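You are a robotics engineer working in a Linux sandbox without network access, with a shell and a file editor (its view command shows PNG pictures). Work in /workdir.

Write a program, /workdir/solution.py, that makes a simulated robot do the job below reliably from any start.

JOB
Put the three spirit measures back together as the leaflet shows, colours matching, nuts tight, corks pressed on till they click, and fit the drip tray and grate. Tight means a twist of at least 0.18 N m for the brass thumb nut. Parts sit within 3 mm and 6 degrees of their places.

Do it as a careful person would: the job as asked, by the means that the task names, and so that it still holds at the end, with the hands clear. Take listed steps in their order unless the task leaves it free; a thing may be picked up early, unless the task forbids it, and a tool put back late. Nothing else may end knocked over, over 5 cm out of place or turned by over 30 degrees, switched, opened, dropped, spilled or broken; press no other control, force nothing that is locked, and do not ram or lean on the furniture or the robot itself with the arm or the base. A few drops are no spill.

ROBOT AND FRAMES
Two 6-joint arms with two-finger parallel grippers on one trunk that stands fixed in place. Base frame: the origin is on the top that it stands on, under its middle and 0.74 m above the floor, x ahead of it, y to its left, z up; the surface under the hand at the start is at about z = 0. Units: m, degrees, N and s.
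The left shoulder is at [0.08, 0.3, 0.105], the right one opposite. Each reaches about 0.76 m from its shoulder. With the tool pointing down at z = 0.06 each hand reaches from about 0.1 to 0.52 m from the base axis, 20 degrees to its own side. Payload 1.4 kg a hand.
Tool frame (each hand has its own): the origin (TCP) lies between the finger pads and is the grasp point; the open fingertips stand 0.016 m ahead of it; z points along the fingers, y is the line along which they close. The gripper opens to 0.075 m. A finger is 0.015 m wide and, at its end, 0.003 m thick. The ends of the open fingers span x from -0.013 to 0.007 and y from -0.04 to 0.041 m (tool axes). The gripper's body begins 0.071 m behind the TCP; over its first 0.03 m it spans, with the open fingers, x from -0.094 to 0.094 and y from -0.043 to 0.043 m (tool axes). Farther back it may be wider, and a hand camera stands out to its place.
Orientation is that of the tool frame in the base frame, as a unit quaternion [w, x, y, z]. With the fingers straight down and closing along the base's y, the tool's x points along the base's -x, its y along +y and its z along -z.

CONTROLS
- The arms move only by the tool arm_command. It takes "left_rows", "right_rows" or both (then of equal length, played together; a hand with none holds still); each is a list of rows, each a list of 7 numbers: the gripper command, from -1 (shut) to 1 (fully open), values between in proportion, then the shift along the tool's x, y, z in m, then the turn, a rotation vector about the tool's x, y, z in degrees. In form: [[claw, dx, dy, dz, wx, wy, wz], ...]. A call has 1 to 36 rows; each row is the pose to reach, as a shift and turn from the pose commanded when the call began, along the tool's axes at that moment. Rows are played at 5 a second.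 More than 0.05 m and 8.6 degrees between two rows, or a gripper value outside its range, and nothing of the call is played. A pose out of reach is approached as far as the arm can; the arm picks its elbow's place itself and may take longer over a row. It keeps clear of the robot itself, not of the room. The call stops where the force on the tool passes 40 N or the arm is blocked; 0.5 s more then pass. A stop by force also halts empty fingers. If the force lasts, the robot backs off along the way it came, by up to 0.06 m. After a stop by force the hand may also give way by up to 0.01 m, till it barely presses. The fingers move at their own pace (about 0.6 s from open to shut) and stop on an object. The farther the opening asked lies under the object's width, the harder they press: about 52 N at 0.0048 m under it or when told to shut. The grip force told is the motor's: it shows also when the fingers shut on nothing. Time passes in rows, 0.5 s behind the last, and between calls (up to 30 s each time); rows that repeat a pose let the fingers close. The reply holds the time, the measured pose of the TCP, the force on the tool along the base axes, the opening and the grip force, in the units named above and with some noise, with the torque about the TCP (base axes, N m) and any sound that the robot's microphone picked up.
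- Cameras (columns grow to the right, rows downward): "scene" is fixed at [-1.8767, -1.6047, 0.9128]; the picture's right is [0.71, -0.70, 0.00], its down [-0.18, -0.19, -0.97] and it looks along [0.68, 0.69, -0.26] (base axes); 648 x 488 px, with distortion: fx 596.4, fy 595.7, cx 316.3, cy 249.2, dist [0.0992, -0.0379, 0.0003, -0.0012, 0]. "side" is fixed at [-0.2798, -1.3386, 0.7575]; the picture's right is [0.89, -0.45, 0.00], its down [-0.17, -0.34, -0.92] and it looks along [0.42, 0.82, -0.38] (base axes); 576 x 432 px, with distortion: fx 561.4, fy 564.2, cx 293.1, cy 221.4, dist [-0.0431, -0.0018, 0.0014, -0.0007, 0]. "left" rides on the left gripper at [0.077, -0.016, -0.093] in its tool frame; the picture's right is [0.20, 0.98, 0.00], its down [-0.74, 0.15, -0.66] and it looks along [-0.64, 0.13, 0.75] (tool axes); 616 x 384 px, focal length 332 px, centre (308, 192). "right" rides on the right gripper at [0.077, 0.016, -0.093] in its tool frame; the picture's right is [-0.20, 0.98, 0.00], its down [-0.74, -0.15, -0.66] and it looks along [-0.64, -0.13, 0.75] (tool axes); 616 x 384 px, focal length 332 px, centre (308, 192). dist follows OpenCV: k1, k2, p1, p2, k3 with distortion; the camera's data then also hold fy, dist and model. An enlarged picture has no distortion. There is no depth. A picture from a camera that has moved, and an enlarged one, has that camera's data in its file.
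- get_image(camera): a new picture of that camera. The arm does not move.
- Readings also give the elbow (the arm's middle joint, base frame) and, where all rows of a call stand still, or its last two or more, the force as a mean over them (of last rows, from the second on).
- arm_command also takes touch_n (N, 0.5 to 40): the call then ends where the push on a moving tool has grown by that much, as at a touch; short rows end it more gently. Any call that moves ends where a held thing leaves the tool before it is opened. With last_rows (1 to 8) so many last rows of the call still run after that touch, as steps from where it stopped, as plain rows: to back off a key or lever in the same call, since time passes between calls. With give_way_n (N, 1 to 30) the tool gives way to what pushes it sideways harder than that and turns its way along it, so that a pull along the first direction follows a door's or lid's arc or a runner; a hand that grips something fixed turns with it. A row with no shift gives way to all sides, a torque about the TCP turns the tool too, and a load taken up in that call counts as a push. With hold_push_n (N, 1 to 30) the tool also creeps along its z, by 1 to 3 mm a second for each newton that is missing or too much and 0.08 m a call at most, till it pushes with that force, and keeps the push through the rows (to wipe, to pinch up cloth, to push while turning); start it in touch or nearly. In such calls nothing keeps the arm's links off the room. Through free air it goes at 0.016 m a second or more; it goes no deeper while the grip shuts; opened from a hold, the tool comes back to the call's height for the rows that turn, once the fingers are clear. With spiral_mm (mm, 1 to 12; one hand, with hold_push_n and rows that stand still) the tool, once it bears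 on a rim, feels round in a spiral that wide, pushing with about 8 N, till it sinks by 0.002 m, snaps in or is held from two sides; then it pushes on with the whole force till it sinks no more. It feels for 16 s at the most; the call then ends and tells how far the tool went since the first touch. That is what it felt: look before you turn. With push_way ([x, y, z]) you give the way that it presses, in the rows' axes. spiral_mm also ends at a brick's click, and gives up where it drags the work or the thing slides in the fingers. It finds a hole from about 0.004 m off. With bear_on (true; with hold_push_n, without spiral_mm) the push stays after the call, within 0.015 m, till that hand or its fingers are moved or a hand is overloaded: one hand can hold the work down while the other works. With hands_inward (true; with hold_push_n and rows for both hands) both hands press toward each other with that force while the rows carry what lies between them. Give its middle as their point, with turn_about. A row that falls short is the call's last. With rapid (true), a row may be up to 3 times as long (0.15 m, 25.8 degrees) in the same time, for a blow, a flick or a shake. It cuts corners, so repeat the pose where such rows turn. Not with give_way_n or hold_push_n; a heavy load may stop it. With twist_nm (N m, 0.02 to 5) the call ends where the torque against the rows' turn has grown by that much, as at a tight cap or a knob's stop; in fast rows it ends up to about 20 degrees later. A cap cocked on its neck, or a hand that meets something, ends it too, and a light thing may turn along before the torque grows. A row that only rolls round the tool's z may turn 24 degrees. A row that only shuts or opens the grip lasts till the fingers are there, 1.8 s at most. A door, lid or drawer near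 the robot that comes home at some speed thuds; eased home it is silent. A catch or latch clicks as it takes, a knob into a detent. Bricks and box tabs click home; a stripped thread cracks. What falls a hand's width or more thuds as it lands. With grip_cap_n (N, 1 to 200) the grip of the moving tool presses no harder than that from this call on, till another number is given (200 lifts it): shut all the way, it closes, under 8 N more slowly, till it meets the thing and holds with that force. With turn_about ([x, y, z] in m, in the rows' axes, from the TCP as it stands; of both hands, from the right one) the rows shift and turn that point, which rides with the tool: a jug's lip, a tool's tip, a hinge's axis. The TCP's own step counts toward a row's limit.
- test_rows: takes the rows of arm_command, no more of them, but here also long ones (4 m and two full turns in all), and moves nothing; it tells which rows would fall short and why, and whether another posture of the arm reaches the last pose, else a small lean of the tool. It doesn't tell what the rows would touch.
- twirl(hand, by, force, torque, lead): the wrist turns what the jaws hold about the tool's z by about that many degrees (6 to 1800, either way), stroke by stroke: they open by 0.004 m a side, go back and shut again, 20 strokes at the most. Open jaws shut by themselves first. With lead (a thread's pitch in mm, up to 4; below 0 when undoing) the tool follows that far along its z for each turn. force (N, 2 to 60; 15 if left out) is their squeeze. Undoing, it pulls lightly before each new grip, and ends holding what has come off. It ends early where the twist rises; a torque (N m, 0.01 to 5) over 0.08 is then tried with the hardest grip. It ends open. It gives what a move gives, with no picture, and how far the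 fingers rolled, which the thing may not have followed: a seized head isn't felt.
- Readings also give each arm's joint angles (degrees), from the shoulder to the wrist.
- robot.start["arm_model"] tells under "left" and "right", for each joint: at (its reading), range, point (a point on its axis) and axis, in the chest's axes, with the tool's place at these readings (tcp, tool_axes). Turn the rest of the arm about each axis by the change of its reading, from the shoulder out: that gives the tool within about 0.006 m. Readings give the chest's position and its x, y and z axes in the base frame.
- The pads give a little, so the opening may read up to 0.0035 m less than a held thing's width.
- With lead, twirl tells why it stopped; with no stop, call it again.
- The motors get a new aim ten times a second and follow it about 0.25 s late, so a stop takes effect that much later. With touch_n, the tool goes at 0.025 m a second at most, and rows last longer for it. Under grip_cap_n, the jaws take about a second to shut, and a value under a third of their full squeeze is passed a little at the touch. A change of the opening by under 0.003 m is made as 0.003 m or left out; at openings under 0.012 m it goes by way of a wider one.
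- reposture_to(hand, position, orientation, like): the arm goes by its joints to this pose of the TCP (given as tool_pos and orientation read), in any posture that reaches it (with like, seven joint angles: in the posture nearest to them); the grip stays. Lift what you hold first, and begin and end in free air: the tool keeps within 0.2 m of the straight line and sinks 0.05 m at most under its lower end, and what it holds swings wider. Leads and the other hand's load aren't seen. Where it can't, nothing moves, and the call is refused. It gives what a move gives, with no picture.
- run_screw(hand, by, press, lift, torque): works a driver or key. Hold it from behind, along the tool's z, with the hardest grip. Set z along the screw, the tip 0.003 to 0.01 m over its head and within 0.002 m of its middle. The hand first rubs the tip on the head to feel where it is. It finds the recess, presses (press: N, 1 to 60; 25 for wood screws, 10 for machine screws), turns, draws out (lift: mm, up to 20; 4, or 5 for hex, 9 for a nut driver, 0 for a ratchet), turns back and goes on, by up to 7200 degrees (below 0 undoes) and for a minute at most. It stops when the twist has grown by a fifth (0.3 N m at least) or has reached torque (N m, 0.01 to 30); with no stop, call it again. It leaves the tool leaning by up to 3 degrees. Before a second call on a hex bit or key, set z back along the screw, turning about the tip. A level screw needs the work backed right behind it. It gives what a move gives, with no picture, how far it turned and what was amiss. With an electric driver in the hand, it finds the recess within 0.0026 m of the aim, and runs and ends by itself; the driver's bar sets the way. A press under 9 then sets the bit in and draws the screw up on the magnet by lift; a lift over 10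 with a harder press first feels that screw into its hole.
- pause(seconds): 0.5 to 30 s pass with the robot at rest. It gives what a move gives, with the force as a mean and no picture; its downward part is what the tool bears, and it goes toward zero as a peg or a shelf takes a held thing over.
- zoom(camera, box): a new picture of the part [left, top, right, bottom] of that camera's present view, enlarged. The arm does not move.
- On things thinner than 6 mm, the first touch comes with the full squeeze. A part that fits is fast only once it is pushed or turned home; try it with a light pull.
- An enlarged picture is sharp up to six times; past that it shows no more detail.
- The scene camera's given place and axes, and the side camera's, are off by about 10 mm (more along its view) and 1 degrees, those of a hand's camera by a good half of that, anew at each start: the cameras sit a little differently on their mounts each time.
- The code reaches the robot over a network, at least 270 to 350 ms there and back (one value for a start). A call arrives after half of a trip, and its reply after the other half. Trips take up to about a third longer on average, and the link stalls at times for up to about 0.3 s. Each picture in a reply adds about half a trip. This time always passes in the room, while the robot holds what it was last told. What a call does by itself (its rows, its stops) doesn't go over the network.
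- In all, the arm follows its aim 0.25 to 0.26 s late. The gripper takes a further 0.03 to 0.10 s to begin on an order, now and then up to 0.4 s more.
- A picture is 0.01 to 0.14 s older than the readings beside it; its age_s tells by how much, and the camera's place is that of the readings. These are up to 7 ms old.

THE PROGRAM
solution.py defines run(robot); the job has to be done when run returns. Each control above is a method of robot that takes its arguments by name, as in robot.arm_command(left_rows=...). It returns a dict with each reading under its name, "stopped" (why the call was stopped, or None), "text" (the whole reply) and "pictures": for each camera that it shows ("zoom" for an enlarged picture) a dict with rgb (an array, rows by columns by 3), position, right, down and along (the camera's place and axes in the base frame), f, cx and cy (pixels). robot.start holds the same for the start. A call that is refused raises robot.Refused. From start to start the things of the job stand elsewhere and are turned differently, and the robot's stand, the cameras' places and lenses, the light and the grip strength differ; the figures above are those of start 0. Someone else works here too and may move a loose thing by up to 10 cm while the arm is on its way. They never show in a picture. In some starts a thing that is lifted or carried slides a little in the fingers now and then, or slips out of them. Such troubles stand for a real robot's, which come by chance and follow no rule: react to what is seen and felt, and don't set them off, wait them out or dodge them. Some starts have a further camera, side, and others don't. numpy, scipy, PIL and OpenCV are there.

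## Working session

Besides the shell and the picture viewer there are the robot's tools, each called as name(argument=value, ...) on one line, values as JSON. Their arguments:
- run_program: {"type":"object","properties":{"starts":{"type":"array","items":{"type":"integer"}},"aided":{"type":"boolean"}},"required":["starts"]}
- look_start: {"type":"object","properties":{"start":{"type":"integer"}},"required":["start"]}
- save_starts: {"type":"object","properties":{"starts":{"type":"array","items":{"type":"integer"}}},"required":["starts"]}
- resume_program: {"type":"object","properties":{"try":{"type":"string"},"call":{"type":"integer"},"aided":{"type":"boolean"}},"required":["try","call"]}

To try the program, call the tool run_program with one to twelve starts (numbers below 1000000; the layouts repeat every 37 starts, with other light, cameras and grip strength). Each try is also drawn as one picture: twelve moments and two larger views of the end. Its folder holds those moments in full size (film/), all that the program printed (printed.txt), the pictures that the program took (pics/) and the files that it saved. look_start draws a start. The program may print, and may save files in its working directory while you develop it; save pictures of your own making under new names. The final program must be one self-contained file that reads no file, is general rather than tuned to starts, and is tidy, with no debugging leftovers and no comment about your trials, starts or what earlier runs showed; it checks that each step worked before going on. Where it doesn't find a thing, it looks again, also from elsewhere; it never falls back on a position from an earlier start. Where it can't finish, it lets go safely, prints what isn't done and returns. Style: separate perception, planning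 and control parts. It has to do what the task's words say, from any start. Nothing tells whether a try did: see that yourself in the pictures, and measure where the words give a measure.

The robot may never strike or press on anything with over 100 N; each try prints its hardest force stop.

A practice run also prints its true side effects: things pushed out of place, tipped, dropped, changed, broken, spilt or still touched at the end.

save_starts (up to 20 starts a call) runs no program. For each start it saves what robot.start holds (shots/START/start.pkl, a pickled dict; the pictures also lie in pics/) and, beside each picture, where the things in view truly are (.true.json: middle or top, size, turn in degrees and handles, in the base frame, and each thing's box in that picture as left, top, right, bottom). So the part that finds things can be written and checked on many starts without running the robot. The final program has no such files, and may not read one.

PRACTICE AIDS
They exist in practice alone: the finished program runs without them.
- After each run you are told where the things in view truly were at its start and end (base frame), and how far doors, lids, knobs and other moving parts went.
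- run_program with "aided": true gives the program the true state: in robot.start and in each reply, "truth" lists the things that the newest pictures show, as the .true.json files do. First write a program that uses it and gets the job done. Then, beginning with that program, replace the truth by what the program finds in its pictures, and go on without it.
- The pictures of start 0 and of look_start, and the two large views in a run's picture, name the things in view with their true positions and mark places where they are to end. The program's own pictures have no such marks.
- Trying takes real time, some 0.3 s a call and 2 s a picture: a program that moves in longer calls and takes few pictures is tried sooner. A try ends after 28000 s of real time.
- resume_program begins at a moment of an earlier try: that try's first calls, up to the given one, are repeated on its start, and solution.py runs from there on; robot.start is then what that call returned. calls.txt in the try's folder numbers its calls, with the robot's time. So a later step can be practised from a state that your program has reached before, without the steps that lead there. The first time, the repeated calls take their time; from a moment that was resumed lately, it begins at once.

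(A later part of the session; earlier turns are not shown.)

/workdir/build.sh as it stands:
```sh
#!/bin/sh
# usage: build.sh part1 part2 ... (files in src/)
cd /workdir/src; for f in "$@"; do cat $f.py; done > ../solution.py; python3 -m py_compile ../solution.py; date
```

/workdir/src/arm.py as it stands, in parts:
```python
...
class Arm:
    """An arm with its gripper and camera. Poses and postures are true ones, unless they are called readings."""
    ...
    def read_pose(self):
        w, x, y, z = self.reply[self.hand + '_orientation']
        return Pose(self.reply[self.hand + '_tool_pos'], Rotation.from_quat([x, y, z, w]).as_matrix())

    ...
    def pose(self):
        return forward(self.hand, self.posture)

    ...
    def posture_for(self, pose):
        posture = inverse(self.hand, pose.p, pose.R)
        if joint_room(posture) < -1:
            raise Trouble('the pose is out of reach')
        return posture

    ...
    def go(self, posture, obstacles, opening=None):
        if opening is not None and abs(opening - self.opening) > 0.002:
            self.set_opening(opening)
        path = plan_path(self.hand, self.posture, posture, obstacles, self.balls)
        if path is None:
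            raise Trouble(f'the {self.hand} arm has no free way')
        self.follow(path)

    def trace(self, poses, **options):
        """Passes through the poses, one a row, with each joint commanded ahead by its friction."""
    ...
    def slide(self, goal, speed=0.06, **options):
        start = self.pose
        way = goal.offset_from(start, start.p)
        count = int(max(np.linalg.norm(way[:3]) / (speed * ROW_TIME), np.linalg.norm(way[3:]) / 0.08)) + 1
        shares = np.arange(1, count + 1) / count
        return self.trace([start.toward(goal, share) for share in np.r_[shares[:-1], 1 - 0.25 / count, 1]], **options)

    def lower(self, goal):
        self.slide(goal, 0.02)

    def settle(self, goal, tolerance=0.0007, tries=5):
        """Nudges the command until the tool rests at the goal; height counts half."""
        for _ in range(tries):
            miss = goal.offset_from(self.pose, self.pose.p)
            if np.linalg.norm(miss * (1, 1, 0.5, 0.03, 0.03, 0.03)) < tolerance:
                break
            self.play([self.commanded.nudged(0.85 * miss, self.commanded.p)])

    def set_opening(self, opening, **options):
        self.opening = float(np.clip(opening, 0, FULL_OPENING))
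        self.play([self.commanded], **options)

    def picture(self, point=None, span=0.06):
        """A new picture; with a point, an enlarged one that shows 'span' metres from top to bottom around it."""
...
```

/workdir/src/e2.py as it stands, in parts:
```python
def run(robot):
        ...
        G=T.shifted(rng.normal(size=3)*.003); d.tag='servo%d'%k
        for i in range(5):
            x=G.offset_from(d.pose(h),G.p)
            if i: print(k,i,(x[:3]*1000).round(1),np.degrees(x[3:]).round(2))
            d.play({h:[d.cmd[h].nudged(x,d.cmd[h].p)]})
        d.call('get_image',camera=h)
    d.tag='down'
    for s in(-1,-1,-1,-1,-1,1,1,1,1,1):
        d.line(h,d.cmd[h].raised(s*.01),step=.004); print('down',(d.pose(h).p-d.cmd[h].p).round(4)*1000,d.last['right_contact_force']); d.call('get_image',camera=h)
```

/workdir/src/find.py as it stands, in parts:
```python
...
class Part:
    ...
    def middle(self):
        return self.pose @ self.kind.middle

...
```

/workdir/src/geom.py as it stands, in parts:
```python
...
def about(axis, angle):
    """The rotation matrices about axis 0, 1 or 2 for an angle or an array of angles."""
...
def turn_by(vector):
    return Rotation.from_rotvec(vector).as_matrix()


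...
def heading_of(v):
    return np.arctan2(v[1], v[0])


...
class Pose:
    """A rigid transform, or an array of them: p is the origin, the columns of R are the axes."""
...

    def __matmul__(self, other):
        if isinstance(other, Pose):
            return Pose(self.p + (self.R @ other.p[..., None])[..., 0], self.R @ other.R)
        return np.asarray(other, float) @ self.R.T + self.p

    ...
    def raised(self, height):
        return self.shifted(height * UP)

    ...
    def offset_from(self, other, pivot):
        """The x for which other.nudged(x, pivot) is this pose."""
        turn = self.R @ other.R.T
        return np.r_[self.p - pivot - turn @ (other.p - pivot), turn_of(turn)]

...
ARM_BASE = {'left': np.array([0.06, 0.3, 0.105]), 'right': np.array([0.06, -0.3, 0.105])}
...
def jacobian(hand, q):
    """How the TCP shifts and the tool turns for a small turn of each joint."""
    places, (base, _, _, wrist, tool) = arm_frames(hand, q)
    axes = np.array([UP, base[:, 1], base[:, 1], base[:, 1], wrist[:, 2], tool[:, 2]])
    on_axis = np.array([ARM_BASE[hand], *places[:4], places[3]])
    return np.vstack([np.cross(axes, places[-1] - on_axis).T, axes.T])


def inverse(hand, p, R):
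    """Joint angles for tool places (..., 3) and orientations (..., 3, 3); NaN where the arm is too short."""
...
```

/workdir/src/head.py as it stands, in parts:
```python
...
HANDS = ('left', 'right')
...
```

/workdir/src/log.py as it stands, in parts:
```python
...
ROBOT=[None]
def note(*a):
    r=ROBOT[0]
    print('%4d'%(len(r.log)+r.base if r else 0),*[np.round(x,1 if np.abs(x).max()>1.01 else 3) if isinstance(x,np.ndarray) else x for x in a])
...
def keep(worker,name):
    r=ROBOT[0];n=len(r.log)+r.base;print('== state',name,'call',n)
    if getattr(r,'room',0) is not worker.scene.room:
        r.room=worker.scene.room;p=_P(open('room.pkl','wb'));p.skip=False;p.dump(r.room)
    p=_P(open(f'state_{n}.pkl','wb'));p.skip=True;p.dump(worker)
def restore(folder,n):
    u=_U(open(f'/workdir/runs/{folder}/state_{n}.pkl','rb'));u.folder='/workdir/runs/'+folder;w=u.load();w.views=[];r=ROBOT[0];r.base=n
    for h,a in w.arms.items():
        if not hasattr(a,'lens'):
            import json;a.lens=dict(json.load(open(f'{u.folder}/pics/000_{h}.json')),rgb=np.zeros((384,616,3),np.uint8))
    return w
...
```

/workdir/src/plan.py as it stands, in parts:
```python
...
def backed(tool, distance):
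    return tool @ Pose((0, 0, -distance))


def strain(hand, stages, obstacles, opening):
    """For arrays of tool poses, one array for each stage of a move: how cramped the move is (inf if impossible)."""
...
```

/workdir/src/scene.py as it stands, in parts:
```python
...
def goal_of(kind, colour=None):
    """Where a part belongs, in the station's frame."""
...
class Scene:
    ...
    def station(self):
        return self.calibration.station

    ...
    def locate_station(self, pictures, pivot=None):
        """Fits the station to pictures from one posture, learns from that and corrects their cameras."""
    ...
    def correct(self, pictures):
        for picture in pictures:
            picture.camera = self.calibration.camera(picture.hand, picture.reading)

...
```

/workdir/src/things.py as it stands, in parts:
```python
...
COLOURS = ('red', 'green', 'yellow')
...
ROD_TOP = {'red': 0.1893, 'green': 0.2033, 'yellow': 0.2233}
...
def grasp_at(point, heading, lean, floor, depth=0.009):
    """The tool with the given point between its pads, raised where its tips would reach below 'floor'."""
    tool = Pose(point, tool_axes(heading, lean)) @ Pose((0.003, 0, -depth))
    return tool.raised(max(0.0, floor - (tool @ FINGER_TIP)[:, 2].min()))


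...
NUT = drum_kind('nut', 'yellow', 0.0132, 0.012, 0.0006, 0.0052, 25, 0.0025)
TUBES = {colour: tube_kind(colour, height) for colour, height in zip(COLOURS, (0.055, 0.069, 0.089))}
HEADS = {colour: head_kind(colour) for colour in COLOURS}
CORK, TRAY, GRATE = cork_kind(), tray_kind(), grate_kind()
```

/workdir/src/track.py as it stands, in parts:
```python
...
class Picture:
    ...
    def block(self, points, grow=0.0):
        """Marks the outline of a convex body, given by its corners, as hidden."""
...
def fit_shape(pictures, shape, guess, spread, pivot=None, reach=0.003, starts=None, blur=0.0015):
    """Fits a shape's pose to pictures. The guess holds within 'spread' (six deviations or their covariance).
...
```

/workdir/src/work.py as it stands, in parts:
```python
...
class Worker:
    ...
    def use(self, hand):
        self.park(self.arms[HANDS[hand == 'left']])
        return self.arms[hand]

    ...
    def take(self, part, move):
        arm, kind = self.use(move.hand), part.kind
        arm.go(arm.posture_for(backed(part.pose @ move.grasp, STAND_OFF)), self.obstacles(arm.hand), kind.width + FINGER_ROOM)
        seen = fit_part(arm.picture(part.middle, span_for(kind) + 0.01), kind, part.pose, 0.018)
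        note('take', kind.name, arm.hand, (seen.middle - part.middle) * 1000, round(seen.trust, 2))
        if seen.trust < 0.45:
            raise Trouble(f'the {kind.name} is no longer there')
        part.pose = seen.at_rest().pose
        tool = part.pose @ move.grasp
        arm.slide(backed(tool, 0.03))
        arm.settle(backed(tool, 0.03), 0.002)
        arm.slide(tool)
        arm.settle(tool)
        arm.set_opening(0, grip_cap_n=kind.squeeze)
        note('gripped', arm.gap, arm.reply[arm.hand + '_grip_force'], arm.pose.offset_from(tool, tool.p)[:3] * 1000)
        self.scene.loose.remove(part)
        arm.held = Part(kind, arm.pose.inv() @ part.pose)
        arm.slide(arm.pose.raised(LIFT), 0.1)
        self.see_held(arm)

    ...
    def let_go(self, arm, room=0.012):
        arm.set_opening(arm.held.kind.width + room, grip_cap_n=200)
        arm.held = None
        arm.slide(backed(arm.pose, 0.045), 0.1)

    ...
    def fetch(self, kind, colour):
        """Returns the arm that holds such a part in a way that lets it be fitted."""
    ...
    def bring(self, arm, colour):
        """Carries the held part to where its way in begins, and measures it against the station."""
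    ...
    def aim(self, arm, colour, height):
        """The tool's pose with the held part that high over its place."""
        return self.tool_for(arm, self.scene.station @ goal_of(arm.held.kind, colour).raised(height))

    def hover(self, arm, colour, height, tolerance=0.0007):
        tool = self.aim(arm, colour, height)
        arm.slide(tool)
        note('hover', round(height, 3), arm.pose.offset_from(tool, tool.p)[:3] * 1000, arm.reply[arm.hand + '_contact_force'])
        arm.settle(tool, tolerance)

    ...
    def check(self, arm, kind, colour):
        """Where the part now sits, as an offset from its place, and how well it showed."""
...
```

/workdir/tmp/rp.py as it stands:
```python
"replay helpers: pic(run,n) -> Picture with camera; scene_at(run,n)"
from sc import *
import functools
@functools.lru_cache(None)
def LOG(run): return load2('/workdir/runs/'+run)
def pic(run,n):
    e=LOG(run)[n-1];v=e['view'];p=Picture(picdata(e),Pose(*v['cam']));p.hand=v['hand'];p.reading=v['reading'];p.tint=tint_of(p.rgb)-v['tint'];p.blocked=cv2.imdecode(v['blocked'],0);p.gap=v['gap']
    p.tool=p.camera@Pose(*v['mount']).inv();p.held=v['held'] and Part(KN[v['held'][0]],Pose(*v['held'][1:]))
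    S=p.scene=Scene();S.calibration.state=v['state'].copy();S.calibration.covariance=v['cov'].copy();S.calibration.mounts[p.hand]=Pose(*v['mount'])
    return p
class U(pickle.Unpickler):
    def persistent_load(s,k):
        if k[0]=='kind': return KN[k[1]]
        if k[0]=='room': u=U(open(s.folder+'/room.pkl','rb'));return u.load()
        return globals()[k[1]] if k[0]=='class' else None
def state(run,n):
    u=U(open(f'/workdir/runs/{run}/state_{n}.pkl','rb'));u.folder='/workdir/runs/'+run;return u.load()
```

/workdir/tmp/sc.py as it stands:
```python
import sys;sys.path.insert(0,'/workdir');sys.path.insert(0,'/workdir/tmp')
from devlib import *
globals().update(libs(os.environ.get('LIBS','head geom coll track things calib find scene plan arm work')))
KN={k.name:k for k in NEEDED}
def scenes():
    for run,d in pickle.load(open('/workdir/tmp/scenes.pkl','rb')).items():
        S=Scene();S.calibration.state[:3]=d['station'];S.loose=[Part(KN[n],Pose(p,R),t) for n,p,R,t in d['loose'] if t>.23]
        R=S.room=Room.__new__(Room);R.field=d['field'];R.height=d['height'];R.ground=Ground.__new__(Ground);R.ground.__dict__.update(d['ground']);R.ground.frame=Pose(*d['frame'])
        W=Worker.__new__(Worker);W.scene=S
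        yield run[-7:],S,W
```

View /workdir/tmp/m.png

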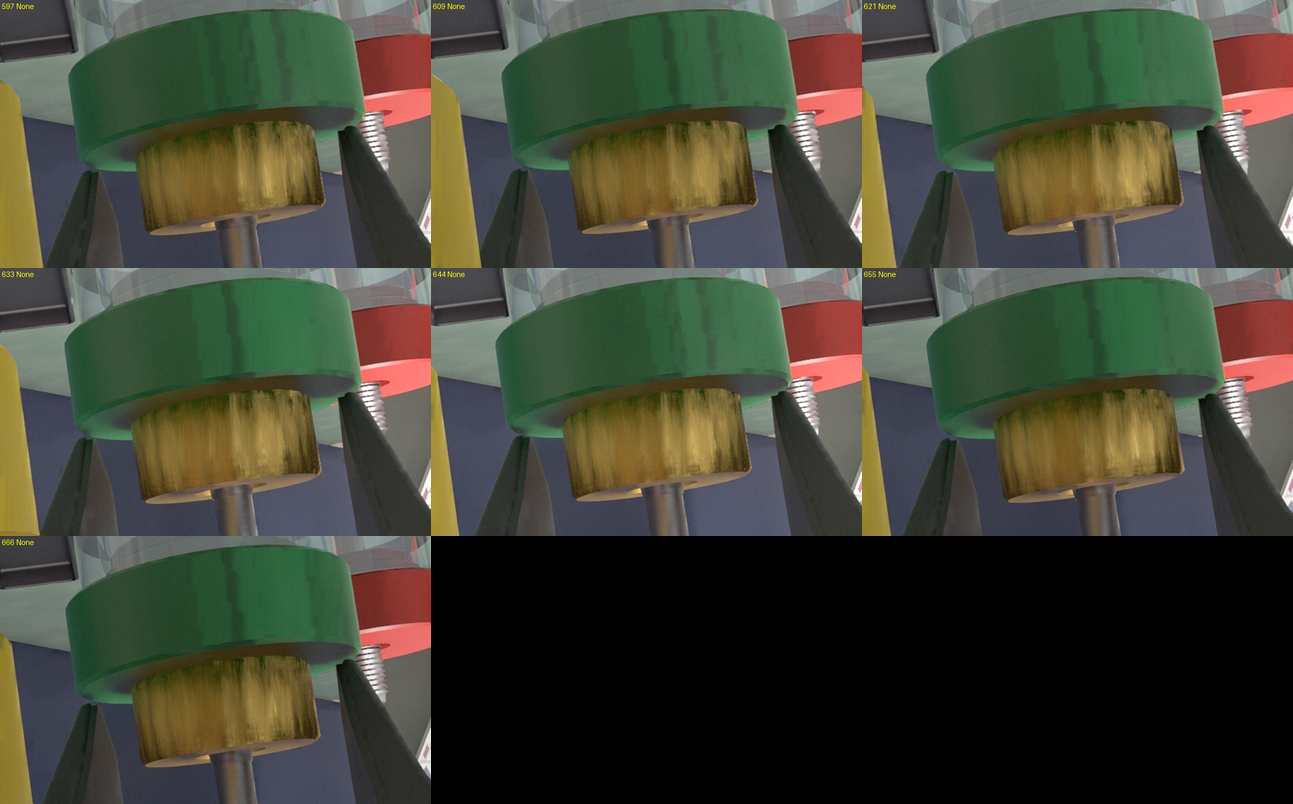

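```bash
cd /workdir; cat > tmp/b.py <<'EOF'
from rp import *
D=[]
def qof(h,o):
    a=Arm.__new__(Arm);a.hand=h;a.reply=o;return a.reading,a.read_pose()
def collect(run,cmd):
    for e in [e for e in LOG(run) if e]:
        if e['name']!='arm_command': continue
        for h in HANDS:
            if h+'_rows' not in e['args']: continue
            r=e['args'][h+'_rows'][-1];cmd[h]=cmd[h]@Pose(r[1:4],turn_by(np.radians(r[4:])));o=e['out'];q,P=qof(h,o)
            if o['stopped']: return
            qc=inverse(h,cmd[h].p,cmd[h].R)
            if not np.isfinite(qc).all() or qc[2]<-.8: continue
            D.append((h,qc-q,jacobian(h,q).T@np.r_[o[h+'_contact_force'],o[h+'_wrist_torque']],e['n']))
for run,prev,n0 in (('013_start0','012_start0',56),('014_start0','013_start0',339),('017_start0','016_start0',593)):
    w=state(prev,n0);collect(run,{h:w.arms[h].commanded for h in HANDS})
for h in HANDS:
    X=np.array([d[1] for d in D if d[0]==h]);Y=np.array([d[2] for d in D if d[0]==h])
    for j in range(6):
        A=np.c_[X[:,j],np.ones(len(X))];c=np.linalg.lstsq(A,Y[:,j],rcond=None)[0];print(h,j,len(X),c.round(2),'res',np.std(Y[:,j]-A@c).round(3),'sd',np.std(Y[:,j]).round(3))
EOF
python3 tmp/b.py
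```

```text
left 0 109 [-15.57  -0.01] res 0.359 sd 0.37
left 1 109 [-17.92  -0.05] res 0.54 sd 0.58
left 2 109 [-67.5    0.01] res 0.773 sd 0.933
left 3 109 [-12.89   0.01] res 0.627 sd 0.656
left 4 109 [-7.01 -0.01] res 0.154 sd 0.167
left 5 109 [-2.01 -0.01] res 0.078 sd 0.079
right 0 314 [-33.39   0.05] res 0.319 sd 0.356
right 1 314 [-15.    -0.03] res 0.467 sd 0.484
right 2 314 [-49.65  -0.12] res 0.594 sd 0.764
right 3 314 [-1.26  0.06] res 0.475 sd 0.476
right 4 314 [1.36 0.01] res 0.131 sd 0.131
right 5 314 [-9.25 -0.01] res 0.074 sd 0.113
```

```bash
cd /workdir; cat > src/e6.py <<'EOF'


def strokes_for(w, colour):
    S = w.scene; goal = S.station @ goal_of(NUT, colour); best = []
    for hand in HANDS:
        obstacles = w.obstacles(hand, bare_rod=colour)
        turns = heading_of(S.station.R.T @ (goal.p - ARM_BASE[hand])) + np.radians(np.arange(110, -111, -2.5))
        for lean in np.radians([35, 40, 45, 50]):
            grasps = Pose(np.zeros((len(turns), 3)), about(2, turns)) @ grasp_at((0, 0, 0), 0, lean, 0)
            cost = strain(hand, [(goal @ grasps).raised(h) for h in (0.003, 0.012)], obstacles, NUT.width + 0.01)
            runs, count = ndimage.label(cost < 2)
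            for k in range(count): best.append(((runs == k + 1).sum(), hand, grasps[runs == k + 1], lean))
    n, hand, grasps, lean = max(best, key=lambda b: b[0]); note('strokes', hand, n * 2.5, np.degrees(lean))
    return hand, grasps[np.linspace(0, n - 1, int(np.ceil((n - 1) / 3)) + 1).round().astype(int)]


def nut_gap(w, arm, c, h):
    S = w.scene; goal = S.station @ goal_of(NUT, c)
    p = arm.picture(goal.raised(h).p, 0.06); clear = copy.copy(p); clear.blocked = p.blocked.copy(); clear.block(goal.raised(h) @ NUT.hull, .002)
    S.locate_station([clear], goal.p); S.correct([p]); goal = S.station @ goal_of(NUT, c)
    f = fit_shape([p], NUT.shape, goal.raised(h), [.002, .002, .004, .02, .02, .02], reach=.006)
    g = S.station @ goal_of(HEADS[c], c); p.block(f.pose @ NUT.hull)
    k = fit_shape([p], HEADS[c].shape, g, [.002, .002, .004, .02, .02, .02], reach=.006)
    h = (f.pose.p - goal.p - k.pose.p + g.p)[2]
    note('   gap %.2f' % (h * 1000), (f.pose.p - goal.p) * 1000, round(f.support, 2), [t for t in ROBOT[0].truth if 'nut' in str(t)] if h < .002 else '')
    return h


def screw(w, c, extra):
    S = w.scene
    arm = w.fetch(NUT, c); w.bring(arm, c)
    top = ROD_TOP[c] - goal_of(NUT, c).p[2]
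    w.hover(arm, c, top + .004); arm.slide(w.aim(arm, c, .014)); arm.lower(w.aim(arm, c, .006)); w.let_go(arm)
    S.fitted.append((NUT, c))
    hand, grasps = strokes_for(w, c); arm = w.use(hand); h = .009
    tools = lambda: list((S.station @ goal_of(NUT, c) @ grasps).raised(max(h - .001, .004)))
    arm.go(arm.posture_for(backed(tools()[-1], .04)), w.obstacles(hand), NUT.width + .012)
    h = nut_gap(w, arm, c, h); arm.slide(tools()[-1]); done = 0
    for k in range(45):
        back = [t.raised(.0015) for t in tools()[::-1]]
        arm.trace(back + back[-1:])
        if k % 4 == 0 or h < .001: h = nut_gap(w, arm, c, h)
        arm.settle(tools()[0], .002, 2)
        arm.set_opening(0, grip_cap_n=200 if extra and h < .0005 else 40)
        arm.trace(tools()[1:] + tools()[-1:]); r = arm.reply
        if h < .002: note('turned', arm.pose.offset_from(tools()[-1], arm.pose.p) * np.repeat((1000, 57.3), 3), r['right_contact_force'], 'Tz', r[hand + '_wrist_torque'][2], arm.gap, r[hand + '_grip_force'])
        arm.set_opening(NUT.width + .012); done += h < .0002; h = max(0, h - .00044)
        if done > 1 + extra: break
    arm.slide(backed(arm.pose, .045))


def run(robot):
    w = restore('014_start0', 469); S = w.scene
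    others = [p for p in S.loose if p.kind is NUT and p.middle[1] < .45 and np.linalg.norm(p.middle[:2] - (.15, -.385)) > .03]
    S.loose = [p for p in S.loose if p.kind not in TUBES.values() and p.middle[1] < .45]
    for p in S.loose:
        if p.kind is NUT and p not in others: p.trust = 5
    screw(w, 'red', 4); keep(w, 'nut red')
    S.loose = [p for p in S.loose if p.kind not in TUBES.values()]
    c = 'red'; arm = w.fetch(CORK, c); w.bring(arm, c); top = ROD_TOP[c] - goal_of(CORK, c).p[2]
    w.hover(arm, c, top + .004); keep(w, 'cork over pin')
    for h in np.arange(top - .004, -.004, -.003):
        t = w.aim(arm, c, h); arm.lower(t); note('cork', round(h * 1000), arm.pose.offset_from(t, t.p) * np.repeat((1000, 57.3), 3), arm.reply[arm.hand + '_contact_force'])
    arm.picture(S.station @ goal_of(CORK, c).p, .07)
    w.let_go(arm); w.check(arm, CORK, c); keep(w, 'cork on pin')
EOF
python3 - <<'EOF'
def sub(f,a,b,n=1):
    s=open(f).read(); assert a in s,(f,a); open(f,'w').write(s.replace(a,b) if n==0 else s.replace(a,b,n))
sub('/workdir/src/geom.py',"    def __matmul__","    def __len__(self):\n        return len(self.p)\n\n    def __bool__(self):\n        return True\n\n    def __matmul__")
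EOF
python3 - <<'EOF'
import sys;sys.path.insert(0,'/workdir/tmp')
from rp import *
import re
s=open('/workdir/src/geom.py').read().replace("    def __len__(self):\n        return len(self.p)\n\n    def __bool__(self):\n        return True\n\n","");open('/workdir/src/geom.py','w').write(s)
exec(open('/workdir/src/e6.py').read());note=print
w=state('014_start0',469)
for c in COLOURS: h,g=strokes_for(w,c);print(len(list(g)))
print(LOG('014_start0')[-5]['out'].get('truth',[0])[:1], [e['out']['truth'][-2:] for e in LOG('014_start0') if e and e.get('pics')][-8:-7])
EOF
./build.sh head geom coll track things calib find scene plan arm work e6 log
```

```text
strokes left 137.5 50.0
19
strokes right 137.5 40.0
19
strokes right 122.5 40.0
17
[{'name': 'orange seal ring', 'centre': [0.345, -0.15, 0.082], 'size': [0.044, 0.044, 0.008], 'yaw': -97.0, 'tilt': 0, 'foot_top_z': [0.078, 0.086]}] [[{'name': 'bottle cork', 'centre': [0.365, 0.036, 0.012], 'size': [0.023, 0.023, 0.03], 'yaw': 90.0, 'tilt': 90, 'foot_top_z': [0.0, 0.023]}, {'name': 'brass thumb nut', 'centre': [0.101, -0.466, 0.006], 'size': [0.027, 0.027, 0.012], 'yaw': 6.0, 'tilt': 0, 'foot_top_z': [0.0, 0.012]}]]
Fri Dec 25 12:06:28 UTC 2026
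```

```bash
cd /workdir; python3 - <<'EOF'
import sys;sys.path.insert(0,'/workdir/tmp')
from rp import *
for run in ['012_start0']+[f'011_start{s}' for s in (38,39,40,41,42,44,46)]:
    T={}
    for e in LOG(run):
        if e and e.get('pics'):
            for t in e['out'].get('truth',[]):
                if not any(k in t['name'] for k in ('ring','float','tube','head')): T[(t['name'],tuple(t['centre']))]=t
    print(run,sorted((k[0].split()[-1],)+k[1][:2] for k in T))
print([e['out']['truth'] for e in LOG('017_start0') if e and e.get('pics')][-1])
print([[t for t in e['out']['truth'] if 'nut' in t['name'] and t['centre'][2]>.1] for e in LOG('017_start0') if e and e.get('pics')])
for r in ('015_start0','016_start0'): print([[(t['centre'],t['yaw'],t['foot_top_z']) for t in e['out']['truth'] if 'nut' in t['name'] and t['centre'][2]>.1] for e in LOG(r) if e and e.get('pics')])
EOF
```

```text
012_start0 [('cork', 0.365, 0.036), ('grate', 0.473, -0.464), ('nut', 0.159, -0.384), ('tray', 0.569, 0.113)]
011_start38 [('cork', 0.116, -0.545), ('cork', 0.335, -0.46), ('grate', 0.445, -0.425), ('nut', 0.109, -0.451), ('nut', 0.383, -0.376), ('tray', 0.559, -0.008)]
011_start39 [('cork', 0.153, -0.197), ('grate', 0.435, -0.478), ('nut', 0.282, -0.417), ('nut', 0.426, -0.169), ('tray', 0.611, 0.056)]
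011_start40 [('cork', 0.427, -0.075), ('cork', 0.49, -0.152), ('grate', 0.245, -0.393), ('nut', 0.238, -0.28), ('nut', 0.308, 0.03), ('tray', 0.259, 0.239)]
011_start41 [('cork', 0.184, -0.142), ('cork', 0.281, -0.139), ('cork', 0.284, -0.239), ('grate', 0.457, -0.086), ('nut', 0.1, -0.148), ('nut', 0.459, -0.236), ('nut', 0.48, 0.195), ('tray', 0.591, 0.224)]
011_start42 [('cork', 0.077, 0.092), ('cork', 0.307, -0.129), ('grate', 0.467, -0.213), ('nut', 0.218, -0.187), ('nut', 0.397, 0.017), ('tray', 0.619, 0.447)]
011_start44 [('cork', 0.082, 0.017), ('grate', 0.398, -0.094), ('nut', 0.37, -0.34), ('nut', 0.459, -0.326), ('tray', 0.487, 0.23)]
011_start46 [('cork', 0.102, 0.054), ('cork', 0.536, 0.239), ('grate', 0.436, -0.229), ('nut', 0.207, -0.121), ('nut', 0.278, -0.117), ('tray', 0.468, 0.521)]
[{'name': 'orange seal ring', 'centre': [0.345, -0.15, 0.082], 'size': [0.044, 0.044, 0.008], 'yaw': -103.0, 'tilt': 0, 'foot_top_z': [0.078, 0.086]}, {'name': 'blue float', 'centre': [0.346, -0.235, 0.103], 'size': [0.021, 0.021, 0.017], 'yaw': 40.0, 'tilt': 0, 'foot_top_z': [0.094, 0.111]}, {'name': 'red-banded sight tube', 'centre': [0.345, -0.065, 0.113], 'size': [0.039, 0.039, 0.055], 'yaw': -125.0, 'tilt': 0, 'foot_top_z': [0.086, 0.141]}, {'name': 'red measure head', 'centre': [0.344, -0.065, 0.144], 'size': [0.043, 0.043, 0.02], 'yaw': -149.0, 'tilt': 0, 'foot_top_z': [0.134, 0.154]}, {'name': 'orange seal ring', 'centre': [0.345, -0.065, 0.082], 'size': [0.044, 0.044, 0.008], 'yaw': -107.0, 'tilt': 0, 'foot_top_z': [0.078, 0.086]}, {'name': 'blue float', 'centre': [0.345, -0.15, 0.103], 'size': [0.021, 0.021, 0.017], 'yaw': 129.0, 'tilt': 0, 'foot_top_z': [0.094, 0.111]}, {'name': 'green-banded sight tube', 'centre': [0.345, -0.149, 0.12], 'size': [0.039, 0.039, 0.069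], 'yaw': 25.0, 'tilt': 0, 'foot_top_z': [0.086, 0.155]}, {'name': 'green measure head', 'centre': [0.345, -0.15, 0.158], 'size': [0.043, 0.043, 0.02], 'yaw': 14.0, 'tilt': 0, 'foot_top_z': [0.148, 0.168]}, {'name': 'orange seal ring', 'centre': [0.345, -0.235, 0.082], 'size': [0.044, 0.044, 0.008], 'yaw': 64.0, 'tilt': 0, 'foot_top_z': [0.078, 0.086]}, {'name': 'blue float', 'centre': [0.346, -0.065, 0.103], 'size': [0.021, 0.021, 0.017], 'yaw': 121.0, 'tilt': 0, 'foot_top_z': [0.094, 0.111]}, {'name': 'yellow-banded sight tube', 'centre': [0.346, -0.235, 0.13], 'size': [0.039, 0.039, 0.089], 'yaw': -172.0, 'tilt': 0, 'foot_top_z': [0.086, 0.175]}, {'name': 'yellow measure head', 'centre': [0.345, -0.235, 0.178], 'size': [0.043, 0.043, 0.02], 'yaw': -97.0, 'tilt': 0, 'foot_top_z': [0.168, 0.188]}, {'name': 'black drip tray', 'centre': [0.569, 0.113, 0.009], 'size': [0.22, 0.055, 0.017], 'yaw': 59.0, 'tilt': 0, 'foot_top_z': [0.0, 0.017]}, {'name': 'steel drip grate', 'centre': [0.473, -0.464, 0.013], 'size': [0.211, 0.046, 0.026], 'yaw': -106.0, 'tilt': 0, 'foot_top_z': [0.0, 0.026]}, {'name': 'brass thumb nut', 'centre': [0.159, -0.384, 0.006], 'size': [0.027, 0.027, 0.012], 'yaw': -69.0, 'tilt': 0, 'foot_top_z': [0.0, 0.012]}, {'name': 'bottle cork', 'centre': [0.365, 0.036, 0.012], 'size': [0.023, 0.023, 0.03], 'yaw': 90.0, 'tilt': 90, 'foot_top_z': [0.0, 0.023]}]
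[[], [], [], [], [], [], []]
[[], [], [], [], [], [], [], []]
[[], [], [], []]
```

```bash
cd /workdir; sed -i "s/\[t for t in ROBOT\[0\].truth if 'nut' in str(t)\] if h < .002 else ''/[(t['centre'], t['yaw'], t['tilt']) for t in ROBOT[0].truth if 'nut' in t['name'] and t['centre'][2] > .1]/" src/e6.py; ./build.sh head geom coll track things calib find scene plan arm work e6 log
```

```text
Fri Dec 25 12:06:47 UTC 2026
```

resume_program(try="014_start0", call=469, aided=true)

```text
start 0: the program crashed; ended at 827 s after 28 calls; force stops 0; side effects: none; picture: runs/018_start0/film.png
truly, at the start (base frame, m): orange seal ring middle [0.464, -0.259, 0.004], turned 13.0 degrees; blue float middle [0.318, 0.267, 0.009], turned 101.0 degrees; red-banded sight tube middle [0.137, -0.072, 0.028], turned 174.0 degrees; red measure head middle [0.365, -0.374, 0.01], turned -139.0 degrees; orange seal ring middle [0.479, -0.179, 0.004], turned 2.0 degrees; blue float middle [0.245, 0.231, 0.009], turned 172.0 degrees; green-banded sight tube middle [0.517, -0.114, 0.035], turned 93.0 degrees; green measure head middle [0.166, -0.251, 0.01], turned -82.0 degrees; orange seal ring middle [0.247, 0.303, 0.004], turned 6.0 degrees; blue float middle [0.435, 0.158, 0.009], turned 101.0 degrees; yellow-banded sight tube middle [0.312, 0.049, 0.045], turned 178.0 degrees; yellow measure head middle [0.18, -0.139, 0.01], turned -108.0 degrees; black drip tray middle [0.569, 0.113, 0.009], turned 59.0 degrees; steel drip grate middle [0.473, -0.464, 0.013], turned -106.0 degrees; brass thumb nut middle [0.159, -0.384, 0.006], turned -69.0 degrees; bottle cork middle [0.365, 0.036, 0.012], turned 90.0 degrees
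truly, at the end (base frame, m): orange seal ring middle [0.345, -0.15, 0.082], turned -97.0 degrees; blue float middle [0.346, -0.235, 0.103], turned 40.0 degrees; red-banded sight tube middle [0.345, -0.065, 0.113], turned -125.0 degrees; red measure head middle [0.344, -0.065, 0.144], turned -149.0 degrees; orange seal ring middle [0.345, -0.065, 0.082], turned -107.0 degrees; blue float middle [0.345, -0.15, 0.103], turned 129.0 degrees; green-banded sight tube middle [0.346, -0.15, 0.12], turned 44.0 degrees; green measure head middle [0.345, -0.149, 0.158], turned -21.0 degrees; orange seal ring middle [0.345, -0.235, 0.082], turned 64.0 degrees; blue float middle [0.346, -0.065, 0.103], turned 121.0 degrees; yellow-banded sight tube middle [0.346, -0.235, 0.13], turned -172.0 degrees; yellow measure head middle [0.345, -0.235, 0.178], turned -97.0 degrees; black drip tray middle [0.569, 0.113, 0.009], turned 59.0 degrees; steel drip grate middle [0.473, -0.464, 0.013], turned -106.0 degrees; brass thumb nut middle [0.345, -0.065, 0.167], turned 92.0 degrees; bottle cork middle [0.365, 0.036, 0.012], turned 90.0 degrees
 473 inspect nut -> nut [ 0.149 -0.386  0.008] [0. 0. 1.] 0.63
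 473 move nut right cost 1.55 lean 25.0 None
 476 take nut right [-0.4  1.1  1.4] 0.72
 481 gripped 0.0258 25.9 [-0.327  0.003 -0.34 ]
 483 held nut [-0.43   0.017  0.56 ] [ 0.399 -0.63  -0.73 ] 0.77 179 gap 0.0258
 483 bring 0.5
 485 held nut [ 0.309  0.075 -0.379] [ 0.037  0.082 -0.068] 0.75 175 gap 0.0258
 486 station right doubt [1.9 1.9 2.2] shift [ 1.4  1.3 -1.   0.   0.1  0.3] 0.63 1027
 487 hover 0.039 [-0.5 -1.  -3.4] [0.5, -0.3, 1.6]
 496 strokes left 137.5 50.0
Traceback (most recent call last):
  File "solution.py", line 2059, in run
    try: _run(r)
         ~~~~^^^
  File "solution.py", line 1995, in run
    screw(w, 'red', 4); keep(w, 'nut red')
    ~~~~~^^^^^^^^^^^^^
  File "solution.py", line 1974, in screw
    arm.go(arm.posture_for(backed(tools()[-1], .04)), w.obstacles(hand), NUT.width + .012)
           ~~~~~~~~~~~~~~~^^^^^^^^^^^^^^^^^^^^^^^^^^
  File "solution.py", line 1510, in posture_for
    raise Trouble('the pose is out of reach')
<run_path>.Trouble: the pose is out of reach
```

```bash
cd /workdir; grep -v "^ *[0-9]* held\|station" runs/018_start0/printed.txt | head -30 | cut -c1-150
```

```text
 473 inspect nut -> nut [ 0.149 -0.386  0.008] [0. 0. 1.] 0.63
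 473 move nut right cost 1.55 lean 25.0 None
 476 take nut right [-0.4  1.1  1.4] 0.72
 481 gripped 0.0258 25.9 [-0.327  0.003 -0.34 ]
 483 bring 0.5
 487 hover 0.039 [-0.5 -1.  -3.4] [0.5, -0.3, 1.6]
 496 strokes left 137.5 50.0
Traceback (most recent call last):
  File "solution.py", line 2059, in run
    try: _run(r)
         ~~~~^^^
  File "solution.py", line 1995, in run
    screw(w, 'red', 4); keep(w, 'nut red')
    ~~~~~^^^^^^^^^^^^^
  File "solution.py", line 1974, in screw
    arm.go(arm.posture_for(backed(tools()[-1], .04)), w.obstacles(hand), NUT.width + .012)
           ~~~~~~~~~~~~~~~^^^^^^^^^^^^^^^^^^^^^^^^^^
  File "solution.py", line 1510, in posture_for
    raise Trouble('the pose is out of reach')
<run_path>.Trouble: the pose is out of reach
```

```bash
cd /workdir; ls; wc -l src/*.py; cat build.sh
```

```text
__pycache__
build.sh
devlib.py
fake.py
lst.py
mont.py
pics
runs
shots
solution.py
src
start0
tmp
   178 src/arm.py
    91 src/calib.py
   144 src/coll.py
    76 src/dev0.py
    80 src/dev1.py
    59 src/dev2.py
    20 src/e1.py
    33 src/e2.py
    23 src/e3.py
    13 src/e4.py
    17 src/e5.py
    65 src/e6.py
   325 src/find.py
   154 src/geom.py
    11 src/head.py
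    38 src/kin.py
    58 src/log.py
   140 src/plan.py
   132 src/scene.py
   178 src/things.py
   259 src/track.py
   325 src/work.py
  2419 total
#!/bin/sh
# usage: build.sh part1 part2 ... (files in src/)
cd /workdir/src; for f in "$@"; do cat $f.py; done > ../solution.py; python3 -m py_compile ../solution.py; date
```

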